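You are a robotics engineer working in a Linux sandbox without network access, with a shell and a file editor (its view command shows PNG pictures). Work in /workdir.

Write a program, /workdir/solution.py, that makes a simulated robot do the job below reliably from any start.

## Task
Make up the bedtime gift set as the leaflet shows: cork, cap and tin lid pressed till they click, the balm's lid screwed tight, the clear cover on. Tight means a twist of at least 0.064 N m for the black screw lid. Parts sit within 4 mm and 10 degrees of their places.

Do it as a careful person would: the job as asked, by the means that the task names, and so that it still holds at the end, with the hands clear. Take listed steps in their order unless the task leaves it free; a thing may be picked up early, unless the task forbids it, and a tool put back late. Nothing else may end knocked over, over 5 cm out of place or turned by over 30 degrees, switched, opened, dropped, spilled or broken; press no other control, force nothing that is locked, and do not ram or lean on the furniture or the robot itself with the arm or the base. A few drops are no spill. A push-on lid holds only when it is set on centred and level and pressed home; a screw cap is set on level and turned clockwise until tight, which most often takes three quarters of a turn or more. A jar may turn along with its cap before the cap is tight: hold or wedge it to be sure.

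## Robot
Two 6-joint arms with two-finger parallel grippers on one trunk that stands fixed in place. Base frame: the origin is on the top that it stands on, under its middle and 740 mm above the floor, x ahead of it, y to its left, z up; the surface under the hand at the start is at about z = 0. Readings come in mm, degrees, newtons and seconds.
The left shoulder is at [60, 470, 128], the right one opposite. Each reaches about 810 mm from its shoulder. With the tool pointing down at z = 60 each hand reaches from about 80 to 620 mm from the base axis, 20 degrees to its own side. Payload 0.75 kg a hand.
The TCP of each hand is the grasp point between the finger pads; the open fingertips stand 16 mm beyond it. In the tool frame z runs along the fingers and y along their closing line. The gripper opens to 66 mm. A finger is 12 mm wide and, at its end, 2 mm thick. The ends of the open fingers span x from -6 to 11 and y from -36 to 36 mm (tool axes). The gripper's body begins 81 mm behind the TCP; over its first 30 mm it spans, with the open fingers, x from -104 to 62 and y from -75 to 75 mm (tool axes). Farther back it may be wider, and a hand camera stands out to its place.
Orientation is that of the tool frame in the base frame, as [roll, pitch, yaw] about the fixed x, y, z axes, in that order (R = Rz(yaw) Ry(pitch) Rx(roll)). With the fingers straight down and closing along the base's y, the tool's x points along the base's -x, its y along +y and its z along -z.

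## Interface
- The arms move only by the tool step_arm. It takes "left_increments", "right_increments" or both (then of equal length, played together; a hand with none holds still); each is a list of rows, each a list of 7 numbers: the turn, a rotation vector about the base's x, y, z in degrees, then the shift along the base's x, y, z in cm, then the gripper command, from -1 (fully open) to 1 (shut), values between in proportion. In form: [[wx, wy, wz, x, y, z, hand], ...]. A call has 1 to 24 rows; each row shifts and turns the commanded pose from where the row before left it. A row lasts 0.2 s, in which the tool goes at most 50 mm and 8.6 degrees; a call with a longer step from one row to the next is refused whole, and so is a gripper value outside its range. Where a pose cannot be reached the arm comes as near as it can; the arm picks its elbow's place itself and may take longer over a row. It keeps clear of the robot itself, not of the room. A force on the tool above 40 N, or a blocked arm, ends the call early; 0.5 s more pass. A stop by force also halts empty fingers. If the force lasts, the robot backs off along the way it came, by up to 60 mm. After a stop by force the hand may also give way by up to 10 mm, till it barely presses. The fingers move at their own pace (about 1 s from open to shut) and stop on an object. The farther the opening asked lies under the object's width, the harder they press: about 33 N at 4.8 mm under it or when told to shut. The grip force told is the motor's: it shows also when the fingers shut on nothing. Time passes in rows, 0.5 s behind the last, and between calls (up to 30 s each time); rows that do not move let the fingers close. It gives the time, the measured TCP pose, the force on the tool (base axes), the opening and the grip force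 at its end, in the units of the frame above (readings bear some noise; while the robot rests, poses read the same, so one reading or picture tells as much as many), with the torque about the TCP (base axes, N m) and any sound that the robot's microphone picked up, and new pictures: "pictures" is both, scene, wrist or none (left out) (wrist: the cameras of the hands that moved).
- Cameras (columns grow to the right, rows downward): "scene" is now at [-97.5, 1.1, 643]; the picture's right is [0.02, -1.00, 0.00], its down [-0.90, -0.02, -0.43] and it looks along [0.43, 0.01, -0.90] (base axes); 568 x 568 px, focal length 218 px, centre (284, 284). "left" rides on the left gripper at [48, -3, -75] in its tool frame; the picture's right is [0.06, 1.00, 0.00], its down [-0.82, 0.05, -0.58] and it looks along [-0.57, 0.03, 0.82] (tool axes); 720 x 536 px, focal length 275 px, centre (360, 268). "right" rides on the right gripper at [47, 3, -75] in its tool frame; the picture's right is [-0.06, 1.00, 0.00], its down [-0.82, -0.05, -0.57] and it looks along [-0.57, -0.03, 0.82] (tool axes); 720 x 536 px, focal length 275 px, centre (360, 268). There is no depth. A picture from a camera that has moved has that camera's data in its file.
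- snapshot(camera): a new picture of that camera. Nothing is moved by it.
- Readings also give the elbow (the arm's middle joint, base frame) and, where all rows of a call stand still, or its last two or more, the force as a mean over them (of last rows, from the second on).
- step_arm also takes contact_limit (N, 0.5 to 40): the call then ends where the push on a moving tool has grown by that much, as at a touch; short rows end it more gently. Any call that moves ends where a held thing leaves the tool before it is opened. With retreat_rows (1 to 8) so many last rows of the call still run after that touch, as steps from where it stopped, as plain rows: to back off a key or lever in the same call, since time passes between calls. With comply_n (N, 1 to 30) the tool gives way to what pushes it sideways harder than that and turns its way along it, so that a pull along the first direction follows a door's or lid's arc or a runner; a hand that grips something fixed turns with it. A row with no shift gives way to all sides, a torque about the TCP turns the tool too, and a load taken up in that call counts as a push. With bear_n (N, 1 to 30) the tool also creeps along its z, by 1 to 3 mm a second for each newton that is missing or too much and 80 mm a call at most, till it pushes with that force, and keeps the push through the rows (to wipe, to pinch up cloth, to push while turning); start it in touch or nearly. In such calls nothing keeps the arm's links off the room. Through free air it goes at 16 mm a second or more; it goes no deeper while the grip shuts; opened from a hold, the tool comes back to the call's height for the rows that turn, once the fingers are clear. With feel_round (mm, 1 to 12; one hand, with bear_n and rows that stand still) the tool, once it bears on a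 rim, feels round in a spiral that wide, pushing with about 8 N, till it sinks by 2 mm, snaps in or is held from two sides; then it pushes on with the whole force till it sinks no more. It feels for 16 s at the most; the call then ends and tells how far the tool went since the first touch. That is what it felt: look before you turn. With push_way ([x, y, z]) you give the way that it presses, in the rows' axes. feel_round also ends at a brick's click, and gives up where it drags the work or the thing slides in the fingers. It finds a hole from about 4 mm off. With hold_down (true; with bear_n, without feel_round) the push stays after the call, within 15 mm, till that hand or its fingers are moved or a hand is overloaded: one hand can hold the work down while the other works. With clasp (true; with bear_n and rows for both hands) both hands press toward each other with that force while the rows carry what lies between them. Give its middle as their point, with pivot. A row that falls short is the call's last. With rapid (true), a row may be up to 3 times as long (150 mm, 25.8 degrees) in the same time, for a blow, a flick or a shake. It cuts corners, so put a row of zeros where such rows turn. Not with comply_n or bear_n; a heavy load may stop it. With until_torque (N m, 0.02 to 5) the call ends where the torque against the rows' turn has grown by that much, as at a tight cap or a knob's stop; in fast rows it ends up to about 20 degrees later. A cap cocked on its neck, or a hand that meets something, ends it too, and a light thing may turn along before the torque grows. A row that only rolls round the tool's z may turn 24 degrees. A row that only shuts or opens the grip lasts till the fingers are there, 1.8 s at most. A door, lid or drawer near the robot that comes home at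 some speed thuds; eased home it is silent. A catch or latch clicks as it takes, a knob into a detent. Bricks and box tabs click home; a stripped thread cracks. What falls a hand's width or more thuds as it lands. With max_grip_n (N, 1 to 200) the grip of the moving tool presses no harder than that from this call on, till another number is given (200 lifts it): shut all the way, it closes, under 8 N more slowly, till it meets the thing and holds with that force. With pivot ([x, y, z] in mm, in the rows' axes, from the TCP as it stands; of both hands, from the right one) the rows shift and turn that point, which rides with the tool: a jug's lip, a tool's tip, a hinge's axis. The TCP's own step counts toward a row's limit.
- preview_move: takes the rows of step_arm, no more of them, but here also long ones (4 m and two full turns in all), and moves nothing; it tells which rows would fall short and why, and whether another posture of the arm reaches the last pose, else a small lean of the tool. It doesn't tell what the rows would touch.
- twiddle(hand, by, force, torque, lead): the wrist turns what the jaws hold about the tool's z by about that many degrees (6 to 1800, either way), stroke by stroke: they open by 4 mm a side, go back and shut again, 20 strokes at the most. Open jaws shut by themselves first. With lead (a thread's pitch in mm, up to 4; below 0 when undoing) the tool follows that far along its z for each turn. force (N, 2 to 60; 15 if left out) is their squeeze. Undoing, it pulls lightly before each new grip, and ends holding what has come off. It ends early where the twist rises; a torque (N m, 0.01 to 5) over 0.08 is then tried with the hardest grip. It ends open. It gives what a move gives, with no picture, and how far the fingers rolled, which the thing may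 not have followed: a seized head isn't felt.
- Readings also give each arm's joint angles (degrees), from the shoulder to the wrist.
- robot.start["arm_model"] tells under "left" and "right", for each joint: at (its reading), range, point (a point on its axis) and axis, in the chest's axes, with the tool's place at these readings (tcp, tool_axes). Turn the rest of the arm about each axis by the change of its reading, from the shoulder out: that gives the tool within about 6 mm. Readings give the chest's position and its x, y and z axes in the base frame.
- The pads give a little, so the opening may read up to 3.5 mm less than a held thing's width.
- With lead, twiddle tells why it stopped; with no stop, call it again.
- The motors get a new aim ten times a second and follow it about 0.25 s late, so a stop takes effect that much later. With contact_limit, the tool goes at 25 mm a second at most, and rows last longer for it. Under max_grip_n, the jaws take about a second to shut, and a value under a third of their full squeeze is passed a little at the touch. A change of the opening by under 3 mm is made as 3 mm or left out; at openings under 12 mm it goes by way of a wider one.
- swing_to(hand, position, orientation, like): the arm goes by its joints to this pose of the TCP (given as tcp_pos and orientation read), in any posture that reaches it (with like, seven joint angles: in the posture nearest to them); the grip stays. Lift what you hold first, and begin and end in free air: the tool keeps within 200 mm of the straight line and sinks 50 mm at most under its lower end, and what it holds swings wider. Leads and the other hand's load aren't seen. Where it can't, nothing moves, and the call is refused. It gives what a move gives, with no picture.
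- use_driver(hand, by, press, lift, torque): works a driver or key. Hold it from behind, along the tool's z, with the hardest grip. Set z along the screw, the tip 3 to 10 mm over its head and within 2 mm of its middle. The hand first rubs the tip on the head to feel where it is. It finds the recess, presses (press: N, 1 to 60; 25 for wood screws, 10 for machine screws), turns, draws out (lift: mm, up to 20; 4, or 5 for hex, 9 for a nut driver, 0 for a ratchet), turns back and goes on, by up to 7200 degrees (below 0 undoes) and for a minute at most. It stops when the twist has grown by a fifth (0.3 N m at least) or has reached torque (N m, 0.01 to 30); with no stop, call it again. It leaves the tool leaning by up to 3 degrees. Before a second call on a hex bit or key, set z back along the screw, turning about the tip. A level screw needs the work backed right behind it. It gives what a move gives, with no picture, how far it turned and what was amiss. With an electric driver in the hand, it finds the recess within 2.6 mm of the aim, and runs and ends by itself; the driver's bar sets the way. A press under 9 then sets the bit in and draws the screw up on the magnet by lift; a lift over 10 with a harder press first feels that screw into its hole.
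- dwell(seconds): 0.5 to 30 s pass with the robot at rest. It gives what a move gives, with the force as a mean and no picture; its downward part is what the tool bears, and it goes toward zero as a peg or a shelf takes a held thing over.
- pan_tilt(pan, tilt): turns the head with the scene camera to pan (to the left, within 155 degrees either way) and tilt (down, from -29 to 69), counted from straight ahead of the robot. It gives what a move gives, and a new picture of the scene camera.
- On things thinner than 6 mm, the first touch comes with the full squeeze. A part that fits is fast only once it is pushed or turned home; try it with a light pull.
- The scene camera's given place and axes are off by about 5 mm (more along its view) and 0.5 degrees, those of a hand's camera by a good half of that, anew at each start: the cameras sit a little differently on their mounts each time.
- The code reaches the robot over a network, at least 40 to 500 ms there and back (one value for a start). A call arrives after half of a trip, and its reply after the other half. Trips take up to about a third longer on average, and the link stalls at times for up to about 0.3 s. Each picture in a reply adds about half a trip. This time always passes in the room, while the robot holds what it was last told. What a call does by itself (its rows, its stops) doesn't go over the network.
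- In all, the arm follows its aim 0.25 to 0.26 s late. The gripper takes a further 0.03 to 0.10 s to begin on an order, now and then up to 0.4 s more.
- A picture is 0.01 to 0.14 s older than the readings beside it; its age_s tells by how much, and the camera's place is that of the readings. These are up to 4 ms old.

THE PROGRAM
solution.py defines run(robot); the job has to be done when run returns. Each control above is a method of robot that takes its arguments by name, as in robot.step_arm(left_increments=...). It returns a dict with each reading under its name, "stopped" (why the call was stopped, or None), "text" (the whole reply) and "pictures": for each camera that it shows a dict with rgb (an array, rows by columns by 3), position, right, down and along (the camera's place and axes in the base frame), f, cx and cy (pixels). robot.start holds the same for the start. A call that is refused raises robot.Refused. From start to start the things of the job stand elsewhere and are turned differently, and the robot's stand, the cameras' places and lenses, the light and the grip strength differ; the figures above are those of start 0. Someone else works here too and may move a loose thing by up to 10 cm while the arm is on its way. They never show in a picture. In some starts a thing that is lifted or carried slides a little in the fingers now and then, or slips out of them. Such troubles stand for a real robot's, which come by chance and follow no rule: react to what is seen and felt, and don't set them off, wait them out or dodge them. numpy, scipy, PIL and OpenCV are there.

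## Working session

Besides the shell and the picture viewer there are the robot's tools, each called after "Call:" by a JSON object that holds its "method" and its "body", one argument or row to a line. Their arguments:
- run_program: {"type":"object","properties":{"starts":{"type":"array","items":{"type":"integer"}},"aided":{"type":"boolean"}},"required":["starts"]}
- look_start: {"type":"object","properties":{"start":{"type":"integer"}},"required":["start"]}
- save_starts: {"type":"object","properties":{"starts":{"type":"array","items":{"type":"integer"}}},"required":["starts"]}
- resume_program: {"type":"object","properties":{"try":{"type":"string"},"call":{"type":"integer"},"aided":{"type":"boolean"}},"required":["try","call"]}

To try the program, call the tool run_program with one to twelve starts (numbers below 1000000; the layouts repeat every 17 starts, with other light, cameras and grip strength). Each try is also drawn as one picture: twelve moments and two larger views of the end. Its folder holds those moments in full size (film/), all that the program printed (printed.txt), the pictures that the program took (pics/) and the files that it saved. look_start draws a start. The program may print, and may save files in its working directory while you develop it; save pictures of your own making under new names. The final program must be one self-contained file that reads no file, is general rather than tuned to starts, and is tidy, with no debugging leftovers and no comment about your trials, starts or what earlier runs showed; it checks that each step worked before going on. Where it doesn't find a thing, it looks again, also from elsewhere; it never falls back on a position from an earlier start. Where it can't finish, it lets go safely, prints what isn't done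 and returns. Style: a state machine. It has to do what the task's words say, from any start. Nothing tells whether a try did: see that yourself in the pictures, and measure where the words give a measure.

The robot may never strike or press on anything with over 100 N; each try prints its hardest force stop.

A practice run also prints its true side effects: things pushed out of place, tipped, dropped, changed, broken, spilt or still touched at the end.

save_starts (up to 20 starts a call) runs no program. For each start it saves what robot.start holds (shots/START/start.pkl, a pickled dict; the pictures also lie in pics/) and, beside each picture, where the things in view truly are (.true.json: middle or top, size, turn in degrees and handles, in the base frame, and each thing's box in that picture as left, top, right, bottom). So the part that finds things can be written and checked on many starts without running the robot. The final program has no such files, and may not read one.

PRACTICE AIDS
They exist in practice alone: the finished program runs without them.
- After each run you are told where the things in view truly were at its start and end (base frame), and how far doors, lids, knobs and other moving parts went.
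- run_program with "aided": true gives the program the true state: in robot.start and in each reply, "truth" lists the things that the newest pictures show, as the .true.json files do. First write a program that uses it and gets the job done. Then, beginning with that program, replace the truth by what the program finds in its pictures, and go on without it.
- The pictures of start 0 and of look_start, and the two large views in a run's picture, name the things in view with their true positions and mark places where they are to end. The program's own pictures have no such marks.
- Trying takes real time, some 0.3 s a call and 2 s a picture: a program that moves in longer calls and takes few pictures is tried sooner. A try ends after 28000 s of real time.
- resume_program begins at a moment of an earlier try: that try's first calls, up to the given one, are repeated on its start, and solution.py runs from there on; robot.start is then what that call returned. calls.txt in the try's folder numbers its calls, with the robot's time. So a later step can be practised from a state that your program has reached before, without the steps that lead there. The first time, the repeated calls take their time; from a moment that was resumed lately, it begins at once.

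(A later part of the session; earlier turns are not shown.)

```bash
cd /workdir && ls && wc -l src/*.py dev/*.py
```

```text
build.sh
dev
pics
runs
shots
solution.py
src
start0
tmp
   102 src/a_geom.py
   111 src/b_shapes.py
   166 src/c_belief.py
   105 src/d_parts.py
   160 src/e_view.py
   141 src/f_arm.py
    91 src/g_world.py
   145 src/h_plan.py
    30 dev/an1.py
     9 dev/an10.py
     8 dev/an11.py
    13 dev/an12.py
     7 dev/an13.py
    11 dev/an2.py
    10 dev/an3.py
    28 dev/an4.py
    10 dev/an5.py
     7 dev/an6.py
    14 dev/an7.py
    15 dev/an8.py
     5 dev/an9.py
   105 dev/ba.py
    33 dev/ba_box.py
    16 dev/ba_cover.py
    44 dev/ba_cover2.py
    25 dev/ba_fing.py
    47 dev/ba_fing2.py
    25 dev/ba_foam.py
    60 dev/ba_goods.py
   160 dev/exp1.py
    34 dev/fake.py
    24 dev/kin.py
   145 dev/l2.py
    31 dev/lib0.py
    31 dev/lib1.py
    73 dev/lib2.py
    16 dev/mont.py
    16 dev/off.py
    13 dev/plot.py
    17 dev/rect.py
    34 dev/t1.py
    26 dev/t2.py
    12 dev/t3.py
    11 dev/t4.py
    21 dev/t5.py
    20 dev/tab.py
    98 dev/trace.py
  2325 total
```

```bash
cd /workdir && cat src/a_geom.py src/b_shapes.py src/c_belief.py
```

```text
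from functools import lru_cache

import cv2
import numpy as np
from scipy.spatial import ConvexHull
from scipy.spatial.transform import Rotation


# ---------------------------------------------------------------- geometry

def rot(w):
    """Rotation matrix of a rotation vector (radians)."""
    return cv2.Rodrigues(np.asarray(w, float))[0]


def rotvec(R):
    return Rotation.from_matrix(R).as_rotvec()


def skew(v):
    return np.array([[0, -v[2], v[1]], [v[2], 0, -v[0]], [-v[1], v[0], 0]])


def frame(R=None, p=(0, 0, 0)):
    T = np.eye(4)
    if R is not None:
        T[:3, :3] = R
    T[:3, 3] = p
    return T


def inv(T):
    return frame(T[:3, :3].T, -T[:3, :3].T @ T[:3, 3])


def shift(x, y, z):
    return frame(None, (x, y, z))


def turn(axis, degrees):
    return frame(rot(np.eye(3)["xyz".index(axis)] * np.radians(degrees)))


def apply(T, points):
    return np.asarray(points, float) @ T[:3, :3].T + T[:3, 3]


def nudge(T, d):
    """T shifted by d[:3] and turned by d[3:] about its own origin, in the outer axes."""
    return frame(rot(d[3:]) @ T[:3, :3], T[:3, 3] + d[:3])


def gap(A, B):
    """The nudge that takes B to A."""
    return np.r_[A[:3, 3] - B[:3, 3], rotvec(A[:3, :3] @ B[:3, :3].T)]


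def moved(T, d):
    """T shifted by d[:3] and turned by d[3:], in its own axes."""
    return T @ frame(rot(d[3:]), d[:3])


def motion(A, B):
    """The move that takes B to A."""
    return gap(inv(B) @ A, np.eye(4))


def adjoint(T):
    """Takes a small move in the axes of T to the same move in the outer axes."""
    A = np.zeros((6, 6))
    A[:3, :3] = A[3:, 3:] = T[:3, :3]
    A[:3, 3:] = skew(T[:3, 3]) @ T[:3, :3]
    return A


def doubt(mm, degrees):
    """The covariance of a pose, from its spread along and about the three axes."""
    return np.diag(np.r_[np.ones(3) * mm, np.ones(3) * np.radians(degrees)] ** 2 + 1e-12)


def yaw_of(T):
    return np.degrees(np.arctan2(T[1, 0], T[0, 0]))


def tilt_of(T):
    return np.degrees(np.arccos(np.clip(T[2, 2], -1, 1)))


def upright(x, y, z, yaw=0.0):
    return shift(x, y, z) @ turn("z", yaw)


def wrap(degrees, period=360.0):
    return (degrees + period / 2) % period - period / 2


def norm(v):
    return float(np.linalg.norm(v))


DOWN = frame(np.diag([-1.0, 1.0, -1.0]))


# ---------------------------------------------------------------- shapes

class Solid:
    """A convex body of one colour."""

    def __init__(self, corners, colour=None):
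        self.corners = np.asarray(corners, float)
        self.colour = colour
        hull = ConvexHull(self.corners)
        self.faces = hull.equations
        self.planes = np.unique(np.round(self.faces, 4), axis=0)
        edges = [(*np.delete(face, k), i, j)
                 for i, face in enumerate(hull.simplices) for k, j in enumerate(hull.neighbors[i])
                 if i < j and self.faces[i, :3] @ self.faces[j, :3] < 0.99999]
        self.edges = np.array(edges)
        self.middle = (self.corners.min(0) + self.corners.max(0)) / 2
        self.radius = np.linalg.norm(self.corners - self.middle, axis=1).max()

    def outline(self, eye):
        """The segments of its silhouette as seen from eye."""
        front = self.faces[:, :3] @ eye + self.faces[:, 3] > 0
        rim = self.edges[front[self.edges[:, 2]] != front[self.edges[:, 3]]]
        return self.corners[rim[:, :2]]

    def crosses(self, eye, points, grow, beyond=1.0):
        """Which rays from eye to the points (prolonged by the factor beyond) meet it."""
        rays = points - eye
        to_middle = self.middle - eye
        miss = np.linalg.norm(np.cross(rays, to_middle), axis=1) / np.linalg.norm(rays, axis=1)
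        near = miss < self.radius + abs(grow)
        start = self.planes[:, :3] @ eye + self.planes[:, 3] - grow
        slope = rays[near] @ self.planes[:, :3].T
        at = -start / np.where(np.abs(slope) < 1e-9, 1e-9, slope)
        enter = np.where(slope < 0, at, 0).max(1, initial=0)
        leave = np.where(slope >= 0, at, beyond).min(1, initial=beyond)
        near[near] = enter < leave
        return near

    def distance(self, points):
        return (points @ self.planes[:, :3].T + self.planes[:, 3]).max(1)


class Shape:
    """Convex solids, whose outlines show in a picture, and marks: other lines that show."""

    def __init__(self, solids, marks=(), outlined=True, period=0, bulk=None):
        self.solids = solids
        self.bulk = bulk or solids  # what the hands have to keep clear of
        self.marks = np.vstack(marks) if marks else np.zeros((0, 2, 3))
        self.outlined = outlined
        self.period = period  # the least turn that leaves it the same; 0 for a round thing
        self.corners = np.vstack([s.corners for s in self.bulk])
        self.height = self.corners[:, 2].max()
        self.radius = np.linalg.norm(self.corners[:, :2], axis=1).max()

    def hides(self, eye, points, grow):
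        return np.any([s.crosses(eye, points, grow) for s in self.solids], axis=0)

    def edges(self, eye, step):
        """Points, step radians apart, on the lines seen from eye, and the lines' ways there."""
        points, ways = spread(self.marks, eye, step)
        found = [(points, ways, ~self.hides(eye, points, -0.2))]
        for solid in self.solids if self.outlined else ():
            points, ways = spread(solid.outline(eye), eye, step)
            seen = np.ones(len(points), bool)
            for other in self.solids:
                if other is not solid:
                    same = other.colour == solid.colour
                    seen &= ~other.crosses(eye, points, 0.2, 9.0 if same else 1.0)
            found.append((points, ways, seen))
        return np.vstack([p[s] for p, _, s in found]), np.vstack([w[s] for _, w, s in found])


def spread(segments, eye, step):
    spans = segments[:, 1] - segments[:, 0]
    rays = segments.mean(1) - eye
    angles = np.linalg.norm(np.cross(spans, rays), axis=1) / (rays ** 2).sum(1) + 1e-12
    ends = np.cumsum(angles)
    at = np.arange(step / 2, angles.sum(), step)
    i = np.minimum(np.searchsorted(ends, at), len(ends) - 1)
    points = segments[i, 1] - spans[i] * ((ends[i] - at) / angles[i])[:, None]
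    return points, spans[i] / np.linalg.norm(spans[i], axis=1)[:, None]


def circle(r, z, x=0.0, y=0.0, n=40):
    a = np.arange(n) * 2 * np.pi / n
    return np.c_[x + r * np.cos(a), y + r * np.sin(a), np.full(n, z)]


def oblong(a, b, z, x=0.0, y=0.0, r=0.0):
    """The corners of a rectangle of a by b, rounded by r."""
    return np.array([(x + sx * (a / 2 - r) + r * np.cos(t), y + sy * (b / 2 - r) + r * np.sin(t), z)
                     for k, (sx, sy) in enumerate([(1, 1), (-1, 1), (-1, -1), (1, -1)])
                     for t in (k + np.linspace(0, 1, 4 if r else 1)) * np.pi / 2])


def loop(points):
    return np.stack([points, np.roll(points, -1, axis=0)], axis=1)


def lathe(colour, *profile):
    return Solid(np.vstack([circle(r, z) for r, z in profile]), colour)


def block(colour, a, b, low, high, r=0.0):
    rings = [oblong(a - 2 * inset, b - 2 * inset, z, r=max(r - inset, 0))
             for inset, rise in ([(r, 0), (0.3 * r, 0.3 * r), (0, r)] if r else [(0, 0)])
             for z in (low + rise, high - rise)]
    return Solid(np.vstack(rings), colour)



# ---------------------------------------------------------------- what is known of all poses

JOINTS = [0, 1, 3, 4, 5, 6]


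class Chain:
    """The kinematics of one arm."""

    def __init__(self, start, side):
        model = start["arm_model"][side]
        chest = frame(np.array(start["chest axes"]).T, start["chest position"])
        axes = np.array(model["axis"])[JOINTS] @ chest[:3, :3].T
        self.axes = axes / np.linalg.norm(axes, axis=1)[:, None]
        self.points = apply(chest, np.array(model["point"])[JOINTS])
        self.at = np.radians(model["at"])[JOINTS]
        self.limits = np.radians(model["range"])[JOINTS]
        self.tool = chest @ frame(rot(rotvec(np.array(model["tool_axes"]).T)), model["tcp"])
        self.shoulder, elbow, wrist = self.points[[1, 2, 4]]
        self.wrist = apply(inv(self.tool), wrist)
        self.span = norm(elbow - self.shoulder) + norm(wrist - elbow)

    def forward(self, q):
        """The tool's pose, and its gap per radian of each joint."""
        T, axes, points = np.eye(4), [], []
        for axis, point, angle in zip(self.axes, self.points, q - self.at):
            axes.append(T[:3, :3] @ axis)
            points.append(apply(T, point))
            R = rot(axis * angle)
            T = T @ frame(R, point - R @ point)
        T = T @ self.tool
        axes = np.array(axes)
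        return T, np.vstack([np.cross(axes, T[:3, 3] - np.array(points)).T, axes.T])

    def inverse(self, goal, q):
        """The joint angles near q that reach the goal, or None."""
        for _ in range(30):
            T, J = self.forward(q)
            step = np.linalg.lstsq(J, gap(goal, T), rcond=1e-7)[0]
            size = np.abs(step).max()
            q = q + step * min(1.0, 0.4 / max(size, 1e-9))
            if size < 2e-4:
                return q
        return None

    def stretch(self, goal):
        """How far the arm has to be stretched for the goal; 1 is straight."""
        return norm(apply(goal, self.wrist) - self.shoulder) / self.span


class Body:
    """Something whose pose on its parent (or in the base frame) is to be estimated."""

    def __init__(self, parent=None, value=None):
        self.parent, self.value = parent, value
        self.slot = None

    def pose(self):
        return self.parent.pose() @ self.value if self.parent else self.value

    def twists(self):
        return adjoint(self.pose())

    def corrected(self, value, error):
        return moved(value, error)


class Joints(Body):
    """An arm's end. Its value is the joints' error: six fixed parts and six that grow with load."""

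    def __init__(self, chain):
        super().__init__()
        self.chain = chain
        self.read(chain.at)

    def read(self, q):
        self.q, self.levers, self.memory = q, self.levers_at(q), (None, None)

    def levers_at(self, q):
        T, J = self.chain.forward(q)
        return (J[2] + np.cross(J[3:].T, -100 * T[:3, 2])[:, 2]) / 1000

    def error_at(self, q):
        return self.value[:6] + self.value[6:] * self.levers_at(q)

    def forward(self):
        angles = self.q + self.value[:6] + self.value[6:] * self.levers
        if not np.array_equal(angles, self.memory[0]):
            self.memory = angles, self.chain.forward(angles)
        return self.memory[1]

    def pose(self):
        return self.forward()[0]

    def twists(self):
        T, J = self.forward()
        return adjoint(frame(None, T[:3, 3])) @ np.hstack([J, J * self.levers])

    def corrected(self, value, error):
        return value + error


class Belief:
    """An iterated Kalman filter over a tree of bodies."""

    def __init__(self):
        self.bodies = []
        self.P = np.zeros((0, 0))

    def put(self, body, parent, value, covariance):
        """Gives the body a new place, forgetting what was known of it."""
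        if body.slot is None:
            body.slot = slice(len(self.P), len(self.P) + len(covariance))
            self.bodies.append(body)
            self.P = np.pad(self.P, (0, len(covariance)))
        body.parent, body.value = parent, value
        self.P[body.slot, :] = self.P[:, body.slot] = 0
        self.P[body.slot, body.slot] = covariance
        return body

    def loosen(self, body, covariance):
        self.P[body.slot, body.slot] += covariance

    def fade(self, body, kept, covariance):
        """Lets a body that strays about its parent with that covariance stray anew."""
        body.value = moved(np.eye(4), kept * motion(body.value, np.eye(4)))
        self.P[body.slot, :] *= kept
        self.P[:, body.slot] *= kept
        self.loosen(body, (1 - kept ** 2) * covariance)

    def relation(self, body, other):
        """The pose of body on other, and its move per error of the state."""
        H = np.zeros((6, len(self.P)))
        for link, sign in ((body, 1), (other, -1)):
            while link:
                H[:, link.slot] += sign * link.twists()
                link = link.parent
        pose = body.pose()
        return inv(other.pose()) @ pose if other else pose, adjoint(inv(pose)) @ H

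    def guess(self, body, other):
        """The pose of body on other, and its covariance."""
        pose, H = self.relation(body, other)
        return pose, H @ self.P @ H.T + doubt(0, 0)

    def hand_over(self, body, parent):
        """From now on the body rides on another parent."""
        value, H = self.relation(body, parent)
        F = np.eye(len(self.P))
        F[body.slot] = H
        self.P = F @ self.P @ F.T
        body.parent, body.value = parent, value

    def observe(self, body, other, pose, information, pull=np.zeros(6)):
        """Takes in a measurement whose cost at moved(pose, d) is d'information d/2 - pull'd."""
        before = [b.value for b in self.bodies]
        error = np.zeros(len(self.P))
        for _ in range(3):
            now, H = self.relation(body, other)
            gain = self.P @ H.T @ np.linalg.inv(np.eye(6) + information @ H @ self.P @ H.T)
            error = gain @ (pull + information @ (H @ error - motion(now, pose)))
            for b, value in zip(self.bodies, before):
                b.value = b.corrected(value, error[b.slot])
        self.P -= gain @ information @ H @ self.P
        self.P = (self.P + self.P.T) / 2
```

```bash
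cd /workdir && cat src/d_parts.py src/e_view.py src/f_arm.py
```

```text
# ---------------------------------------------------------------- the parts of the set

def slab(colour, a, b, low, high, x=0.0, y=0.0):
    return Solid(np.vstack([oblong(a, b, z, x, y) for z in (low, high)]), colour)


def posts(a, b, low, high):
    return np.stack([oblong(a, b, low), oblong(a, b, high)], axis=1)


def roll_on(colour):
    return Shape([lathe(colour, (10, 0), (11, 1), (11, 46), (10.4, 69.4), (9.8, 70))])


def board(a, b):
    return Shape([slab("felt", a, b, 0, BOARD_TOP)], [loop(oblong(a - 16, b - 16, BOARD_TOP))],
                 outlined=False, period=180)


def clear_cover():
    """The glass shows by its edges alone; the ribbon and the bow are solid."""
    t = np.arange(16) * np.pi / 8
    out = (1 + np.cos(t)) / 2
    solids = [block("gold", 20, 18, 100.5, 121.3, 4.2), slab("gold", 16.2, 211, 101.4, 101.9)]
    for s in (1, -1):
        solids.append(slab("gold", 16.2, 0.5, 0, 101.9, y=s * 105.4))
        solids.append(Solid(np.vstack([
            np.c_[k * (6.8 + 5.6 * out), s * (6 + 38.2 * out), 112.3 + 7.5 * np.sin(t)]
            for k in (1, -1)]), "gold"))
    return Shape(solids, [loop(oblong(140, 209.6, 101.5)), posts(140, 209.6, 0, 101.5)],
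                 period=180, bulk=solids + [slab(None, 144, 214, 0, 101.5)])


FLOOR, BOX_TOP, FOAM_TOP, BOARD_TOP = 6.0, 34.0, 20.0, 12.0

# Where the leaflet has each thing, on the foam: x to the back, y to the left.
HOLES = {"salts jar": (31, 66), "mist bottle": (34, 2), "candle tin": (30, -63),
         "purple roll-on": (-37, 76), "green roll-on": (-37, 33),
         "balm jar": (-35, -19), "tea caddy": (-35, -73)}

SHAPES = {
    "box": Shape(
        [slab("purple", 148, 218, 0, FLOOR)]
        + [slab("purple", 3.1, 206.4, 0, BOX_TOP, x=s * 66.65) for s in (1, -1)]
        + [slab("purple", 136.4, 3.1, 0, BOX_TOP, y=s * 101.65) for s in (1, -1)],
        [loop(oblong(148, 218, z)) for z in (0, FLOOR)]
        + [loop(oblong(a, a + 70, z)) for a in (136.4, 130.2) for z in (FLOOR, BOX_TOP)]
        + [posts(136.4, 206.4, FLOOR, BOX_TOP)], outlined=False, period=180),
    "foam": Shape(
        [slab("pink", 128, 198, 0, FOAM_TOP)],
        [loop(oblong(128, 198, z)) for z in (0, FOAM_TOP)]
        + [loop(circle(r, FOAM_TOP, *HOLES[name])) for name, r in (
            ("salts jar", 21.6), ("mist bottle", 16.6), ("candle tin", 25.6),
            ("purple roll-on", 11.7), ("green roll-on", 11.7))]
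        + [loop(oblong(37.5, 37.5, FOAM_TOP, *HOLES["balm jar"])),
           loop(oblong(41.5, 29.5, FOAM_TOP, *HOLES["tea caddy"]))], outlined=False, period=360),
    "cover": clear_cover(),
    "goods board": board(280, 250),
    "packaging board": board(335, 250),
    "leaflet": Shape(
        [Solid(np.vstack([oblong(1, 420, z, x) for x, z in ((0, 0), (3, 0), (153, 264))]), "paper")],
        period=360, bulk=[slab(None, 17, 420, 0, 29.5 * k + 25, x=17 * k + 8) for k in range(9)]),
    "salts jar": Shape([lathe("pale", (18.6, 0), (21, 2.4), (21, 51.3), (18.1, 57)),
                        lathe("pale", (18.1, 57), (18.1, 64))], [loop(circle(14.25, 64))]),
    "mist bottle": Shape([lathe("blue", (13.5, 0), (16, 2.5), (16, 66), (11.5, 72.4)),
                          lathe("gold", (9.1, 72.4), (9.1, 82.3)),
                          lathe("white", (6, 82.3), (6, 90))]),
    "candle tin": Shape([lathe("copper", (23.3, 0), (25, 1.7), (25, 41.3)),
                         lathe("copper", (23.1, 41.3), (23.1, 48))], [loop(circle(22.2, 48))]),
    "purple roll-on": roll_on("purple"),
    "green roll-on": roll_on("green"),
    "balm jar": Shape([block("yellow", 36, 36, 0, 37.2, 3.4),
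                       lathe("yellow", (13.7, 37.2), (13.7, 44.5))],
                      [loop(circle(11.4, 44.5))], period=90),
    "tea caddy": Shape([block("teal", 40, 28, 0, 53, 2.3), block("silver", 40, 28, 51, 60, 2.3)],
                       period=180),
    "cork": Shape([lathe("cork", (13.5, 0), (13.7, 7.8)),
                   lathe("cork", (18.1, 7.8), (18.1, 19.7), (17.3, 20.5))]),
    "spray cap": Shape([lathe("white", (12.5, 0), (12.5, 24), (11.5, 25))]),
    "tin lid": Shape([lathe("copper", (26, 0), (26, 11), (25, 12))]),
    "screw lid": Shape([lathe("black", (17, 0), (17, 12.5), (16.5, 13))]),
}


@lru_cache(maxsize=None)
def fingers(opening):
    """The fingers, in the tool frame, with the edges of them that the hand's camera sees."""
    blade = [(7.9, 0, 17.06), (-1.1, 0, 17.06), (7.9, 2.3, 17.06), (-1.1, 2.3, 17.06),
             (9.2, 0.4, 13), (9.2, 3.95, 13), (-2.9, 0.4, 13), (-2.9, 3.95, 13),
             (16.9, 4.1, -25), (16.9, 20.3, -25), (-16.6, 20.3, -25),
             (-23.8, 6.1, -45), (-23.8, 29, -45), (20, 6.1, -45), (20, 29, -45)]
    root = [(x, y, z) for x in (-30, 23) for y in (5, 60) for z in (-40, -81)]
    lines = [[(6.5, -0.07, 17.06), (0.3, -0.07, 17.06)],
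             [(9.2, 3.95, 13), (16.9, 20.31, -25)], [(-2.89, 0.39, 13), (-23.77, 6.11, -45)]]
    sides = [lambda p, s=s: (np.array(p) + (0, opening / 2, 0)) * (1, s, 1) for s in (1, -1)]
    return Shape([Solid(side(p), "black") for side in sides for p in (blade, root)],
                 [side(lines) for side in sides], outlined=False, period=360)


class Part(Body):
    def __init__(self, name, shape):
        super().__init__()
        self.name, self.shape = name, shape


# ---------------------------------------------------------------- matching shapes to pictures

def camera_pose(picture):
    axes = np.array([picture["right"], picture["down"], picture["along"]]).T
    return frame(rot(rotvec(axes)), picture["position"])


def sample(image, at):
    """The image's values at these pixel positions; zero outside it."""
    at = np.asarray(at, np.float32)
    flat = at.reshape(-1, 2)
    rows = np.pad(flat, ((0, -len(flat) % 256 or 256), (0, 0))).reshape(-1, 256, 2)
    values = cv2.remap(image, rows, None, cv2.INTER_LINEAR)
    return values.reshape(-1, *image.shape[2:])[:len(flat)].reshape(at.shape[:-1] + image.shape[2:])


class Match:
    """A pose of a shape in a camera's axes, and how the picture bears it out."""

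    def __init__(self, pose, support=0.0, count=0, information=None, pull=None, surprise=0.0):
        self.pose, self.support, self.count = pose, support, count
        self.information, self.pull, self.surprise = information, pull, surprise


class View:
    """One picture, with the body of the camera that took it."""

    def __init__(self, picture, camera):
        self.camera = camera
        self.rgb = picture["rgb"]
        self.f = picture["f"]
        self.centre = np.array([picture["cx"], picture["cy"]]) - 0.5
        self.size = np.array(self.rgb.shape[1::-1])
        self.image = cv2.GaussianBlur(self.rgb.astype(np.float32), (0, 0), 0.6)
        tone = np.log(cv2.GaussianBlur(self.image, (0, 0), 0.6) + 25)
        gx, gy = cv2.Sobel(tone, -1, 1, 0) / 8, cv2.Sobel(tone, -1, 0, 1) / 8
        xx, yy, xy = ((a * b) @ np.ones(3, np.float32) for a, b in ((gx, gx), (gy, gy), (gx, gy)))
        self.grain = {0: np.dstack([xx - yy, 2 * xy]) / (xx + yy + np.float32(0.035 ** 2))[..., None]}

    def project(self, points):
        return self.f * points[..., :2] / np.maximum(points[..., 2:], 1) + self.centre

    def agreement(self, pixels, normals, blur):
        """Near 1 where an edge runs across the normal, near -1 where one runs along it."""
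        if blur not in self.grain:
            self.grain[blur] = cv2.GaussianBlur(self.grain[0], (0, 0), blur) * max(1, 0.6 * blur)
        nx, ny = normals[..., 0], normals[..., 1]
        grain = sample(self.grain[blur], pixels)
        return grain[..., 0] * (nx * nx - ny * ny) + grain[..., 1] * 2 * nx * ny

    def shown(self, pose, points, blockers):
        """Which points of a thing at this pose are in the picture and not hidden."""
        points = apply(pose, points)
        pixels = self.project(points)
        free = (points[:, 2] > 15) & ((pixels > 4) & (pixels < self.size - 5)).all(1)
        for shape, place in blockers:
            free[free] = ~shape.hides(place[:3, 3], apply(place, points[free]), 0.6)
        return free

    def lines(self, shape, pose, blockers, most=320):
        eye = inv(pose)[:3, 3]
        step = 2.5 * max(1, shape.radius * self.f / norm(eye) / 70) / self.f
        points, ways = shape.edges(eye, step)
        keep = np.flatnonzero(self.shown(pose, points, blockers))
        keep = keep[np.linspace(0, len(keep) - 1, min(most, len(keep))).astype(int)]
        return points[keep], ways[keep]

    def trace(self, pose, points, ways):
        """The points' pixels, the lines' normals there, and the pixels' moves per move of the pose."""
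        seen = apply(pose, points)
        lens = np.zeros((len(seen), 2, 3))
        lens[:, 0, 0] = lens[:, 1, 1] = 1
        lens[:, :, 2] = -seen[:, :2] / seen[:, 2:]
        by_shift = (lens * (self.f / seen[:, 2])[:, None, None]) @ pose[:3, :3]
        along = np.einsum("nij,nj->ni", by_shift, ways)
        along /= np.linalg.norm(along, axis=1)[:, None] + 1e-9
        moves = np.concatenate([by_shift, np.cross(points[:, None], by_shift)], axis=2)
        return self.project(seen), along[:, ::-1] * (1, -1), moves

    def snap(self, pixels, normals, reach):
        """How far along the normals the nearest clear edges lie, and how clear they are."""
        steps = np.arange(-reach - 1, reach + 1.01, 0.5)
        across = pixels[:, None] + normals[:, None] * steps[:, None]
        beside = normals[:, None, ::-1] * (1.3, -1.3)
        colours = sum(sample(self.image, across + k * beside) for k in (-1, 0, 1)) / 3
        slope = np.linalg.norm(colours[:, 2:] - colours[:, :-2], axis=2)
        left, middle, right = slope[:, :-2], slope[:, 1:-1], slope[:, 2:]
        steps = steps[2:-2]
        merit = np.sqrt(middle) * (middle >= left) * (middle > right) * np.exp(-(steps / reach) ** 2)
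        best = np.arange(len(pixels)), merit.argmax(1)
        a, b, c = left[best], middle[best], right[best]
        offsets = steps[best[1]] + 0.5 * np.clip(0.5 * (a - c) / (a - 2 * b + c - 1e-6), -0.5, 0.5)
        return offsets, (merit[best] > 0) * b ** 2 / (b ** 2 + 6.0 ** 2)

    def candidates(self, shape, pose, covariance, blockers):
        """The few poses within the doubt whose lines lie best on edges of the picture."""
        points, ways = self.lines(shape, pose, blockers, most=110)
        if len(points) < 12:
            return []
        pixels, normals, moves = self.trace(pose, points, ways)
        root = np.linalg.cholesky(covariance)
        across = np.einsum("ni,nij->nj", normals, moves) @ root
        _, reach, axes = np.linalg.svd(across / np.sqrt(len(points)), full_matrices=False)
        if reach[0] < 0.7:
            return [pose]
        basis = root @ axes.T * (reach > 0.15)
        if not shape.period:
            basis[5] = 0
        flow = (moves @ basis).reshape(-1, 6).astype(np.float32)
        dice = np.random.default_rng(0)
        best, width = np.zeros((1, 6)), np.full(6, 1.5)
        for blur in [b for b in (4, 2) if reach[0] > 1.5 * b] + [1]:
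            tries = best[dice.integers(len(best), size=1500)] + dice.normal(size=(1500, 6)) * width
            tries = np.vstack([best, tries])
            shifted = pixels + (tries.astype(np.float32) @ flow.T).reshape(len(tries), -1, 2)
            score = self.agreement(shifted, normals, blur).mean(1) - 0.004 * (tries ** 2).sum(1)
            best = tries[distinct(tries * reach, score, 1.5 * blur, 12 if blur > 1 else 3)]
            width = np.minimum(0.6 * blur / (reach + 1e-9), 0.7)
        return [moved(pose, basis @ b) for b in best]

    def polish(self, shape, pose, expected, covariance, blockers):
        """Settles the pose on the picture's edges, held by what was expected."""
        stiffness = np.linalg.inv(covariance)
        for reach, renew in ((3.5, True), (2.5, False), (2, True), (1.5, False)):
            if renew:
                points, ways = self.lines(shape, pose, blockers)
                if len(points) < 12:
                    return Match(pose)
            pixels, normals, moves = self.trace(pose, points, ways)
            offsets, clarity = self.snap(pixels, normals, reach)
            A = np.einsum("ni,nij->nj", normals, moves)
            astray, step = motion(pose, expected), np.zeros(6)
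            for _ in range(4):
                misses = offsets - A @ step
                weights = clarity / (1 + (misses / (0.25 * reach)) ** 2) / 0.3 ** 2 * min(1, 40 / len(A))
                information = A.T @ (A * weights[:, None])
                step = np.linalg.solve(information + stiffness,
                                       A.T @ (weights * offsets) - stiffness @ astray)
            pose = moved(pose, step)
        misses = offsets - A @ step
        agreement = np.clip(self.agreement(pixels + moves @ step, normals, 0), 0, 1)
        support = np.mean(np.sqrt(agreement) * np.exp(-(misses / 0.9) ** 2) * (clarity > 0))
        return Match(pose, support, len(A), information, A.T @ (weights * misses),
                     (astray + step) @ stiffness @ (astray + step))

    def match(self, shape, expected, covariance, blockers):
        matches = [self.polish(shape, pose, expected, covariance, blockers)
                   for pose in self.candidates(shape, expected, covariance, blockers)]
        return max(matches, key=lambda m: m.support - 0.004 * m.surprise, default=Match(expected))


def distinct(points, scores, apart, count):
    """The indices of the best points that lie at least so far from one another."""
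    scores, chosen = np.array(scores, float), []
    while len(chosen) < count and len(scores) and scores.max() > -np.inf:
        chosen.append(scores.argmax())
        scores[np.linalg.norm(points - points[chosen[-1]], axis=1) < apart] = -np.inf
    return chosen


# ---------------------------------------------------------------- moving an arm

PLAY = np.radians([0.2, 1.3, 0.65, 0.25, 0.3, 0.22])  # how far friction makes each joint trail
STIFFNESS = np.array([62, 111, 144, 8, 54, 5.6]) * 1e3  # N mm per radian
SLACK = doubt(0.6, 0.2)  # what the arm's model leaves unexplained
WIDEST = 66.0


class Trouble(Exception):
    """A step did not work out."""


class Arm:
    def __init__(self, robot, side, belief):
        self.robot, self.side, self.belief = robot, side, belief
        self.chain = Chain(robot.start, side)
        errors = np.radians([1.3, 0.6, 0.6, 2.3, 2.3, 2.3, 0.01, 1.5, 1.5, 2, 2, 0.01])
        self.joints = belief.put(Joints(self.chain), None, np.zeros(12), np.diag(errors ** 2))
        self.hand = belief.put(Body(), self.joints, np.eye(4), SLACK)
        self.fingers = belief.put(Part("fingers", None), self.hand, np.eye(4), doubt(0.4, 0.1))
        self.read(robot.start)
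        mount = inv(self.reading) @ camera_pose(robot.start["pictures"][side])
        self.camera = belief.put(Body(), self.hand, mount, doubt(2.5, 0.25))
        self.command, self.aim = self.reading, self.q
        self.bias, self.way = np.zeros(6), np.zeros(6)
        self.opening = WIDEST
        self.load = None

    def read(self, reply):
        self.reply = reply
        turned = Rotation.from_euler("xyz", reply[self.side + "_orientation"], degrees=True)
        self.reading = frame(turned.as_matrix(), reply[self.side + "_tcp_pos"])
        angles = np.radians(reply[self.side + "_joint angles"])[JOINTS]
        exact = self.chain.inverse(self.reading, angles)
        self.q = angles if exact is None else exact
        self.belief.fade(self.hand, np.exp(-norm(self.q - self.joints.q)), SLACK)
        self.joints.read(self.q)
        self.width = reply[self.side + "_grip_width"]
        self.fingers.shape = fingers(round(self.width))

    def pose(self):
        return self.hand.pose()

    def solve(self, goal, near=None, margin=4.0):
        """The readings of the joints at which the hand truly has that pose, or None."""
        goal = goal @ inv(self.hand.value)
        if self.chain.stretch(goal) > 0.995:
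            return None
        q = self.chain.inverse(goal, self.posture(goal) if near is None else near)
        if q is None:
            return None
        if near is None:
            q = wrap(q, 2 * np.pi)
        q = q - self.joints.error_at(q)
        low, high = self.chain.limits.T
        return q if np.degrees(np.minimum(q - low, high - q)).min() > margin else None

    def posture(self, goal):
        """Roughly the joint angles for the goal, with the elbow up and the wrist bent down."""
        q = np.radians([0, 20, 70, 0, 80, 0.0])
        x, y, _ = apply(goal, self.chain.wrist) - self.chain.shoulder
        q[0] = np.arctan2(y, x) * np.sign(self.chain.axes[0, 2])
        T, J = self.chain.forward(q)
        q[5] = np.radians(yaw_of(inv(T) @ goal)) * np.sign(J[3:, 5] @ T[:3, 2])
        return q

    def play(self, aims, hold=0, look=False, **options):
        """Sends joint aims, one a row; tells why the call was stopped, if it was."""
        rows, grip = [], 1 - 2 * self.opening / WIDEST
        for aim in aims:
            pose = self.chain.forward(aim)[0]
            step = gap(pose, self.command)
            count = int(max(norm(step[:3]) / 48, np.degrees(norm(step[3:])) / 8.4)) + 1
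            rows += [[*np.degrees(step[3:] / count).tolist(), *(step[:3] / 10 / count).tolist(), grip]] * count
            self.command, self.aim = pose, aim
        rows += [[0, 0, 0, 0, 0, 0, grip]] * hold
        for first in range(0, len(rows), 24):
            pictures = "wrist" if look and first + 24 >= len(rows) else "none"
            self.read(self.robot.step_arm(**{self.side + "_increments": rows[first:first + 24]},
                                          pictures=pictures, **options))
            if self.reply["stopped"]:
                self.command, self.aim = self.reading, self.q
                break
        return self.reply["stopped"]

    def lead(self, path):
        """The aims that draw the joints along the path against their friction."""
        aims, turned, last = [], np.zeros(6), self.q.copy()
        for q in path:
            going = np.abs(q - last) > np.radians(0.05)
            way = np.where(going, np.sign(q - last), self.way)
            turned = turned * (way == self.way) + np.abs(q - last) * going
            self.way, last = way, np.where(going, q, last)
            aims.append(q + self.bias + way * PLAY)
        return aims, turned

    def follow(self, poses, look=False, free=True, **options):
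        """Goes through the poses, one a row."""
        path, q = [], self.q
        for pose in poses:
            q = self.solve(pose, q, margin=1.0)
            if q is None:
                raise Trouble(f"the {self.side} arm cannot reach where it has to go")
            path.append(q)
        aims, turned = self.lead(path)
        stopped = self.play(aims, 1, look, **options)
        if free and not stopped:
            trail = np.clip(path[-1] - self.q, -0.02, 0.02)
            self.bias = self.bias + np.minimum(turned / np.radians(1.0), 0.8) * trail
        return stopped

    def line(self, start, goal, pace):
        """Poses on the straight way, at most pace mm apart, that ease in at the goal."""
        way = gap(goal, start)
        count = int(max(norm(way[:3]) / pace, np.degrees(norm(way[3:])) / 5)) + 1
        return [nudge(start, way * share) for share in eased(count)]

    def go(self, goal, pace=20, **options):
        return self.follow(self.line(self.pose(), goal, pace), **options)

    def correct(self, error, **options):
        """Adds the hand's error to the command, which creeps up on the goal without overshoot."""
        J = self.joints.forward()[1]
        return self.play([self.aim + np.linalg.lstsq(J, error, rcond=1e-5)[0]], 1, **options)

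    def set_fingers(self, opening, look=False, **options):
        self.opening = float(np.clip(opening, 0, WIDEST))
        return self.play([], 2, look, **options)

    def view(self):
        """A picture from where the hand is now."""
        if self.side not in (self.reply.get("pictures") or {}):
            self.play([], 1, look=True)
        return View(self.reply["pictures"][self.side], self.camera)


def eased(count):
    """Shares of a way in count even steps, of which the last is cut into two."""
    return [k / count for k in range(1, count)] + [1 - 0.3 / count, 1.0]
```

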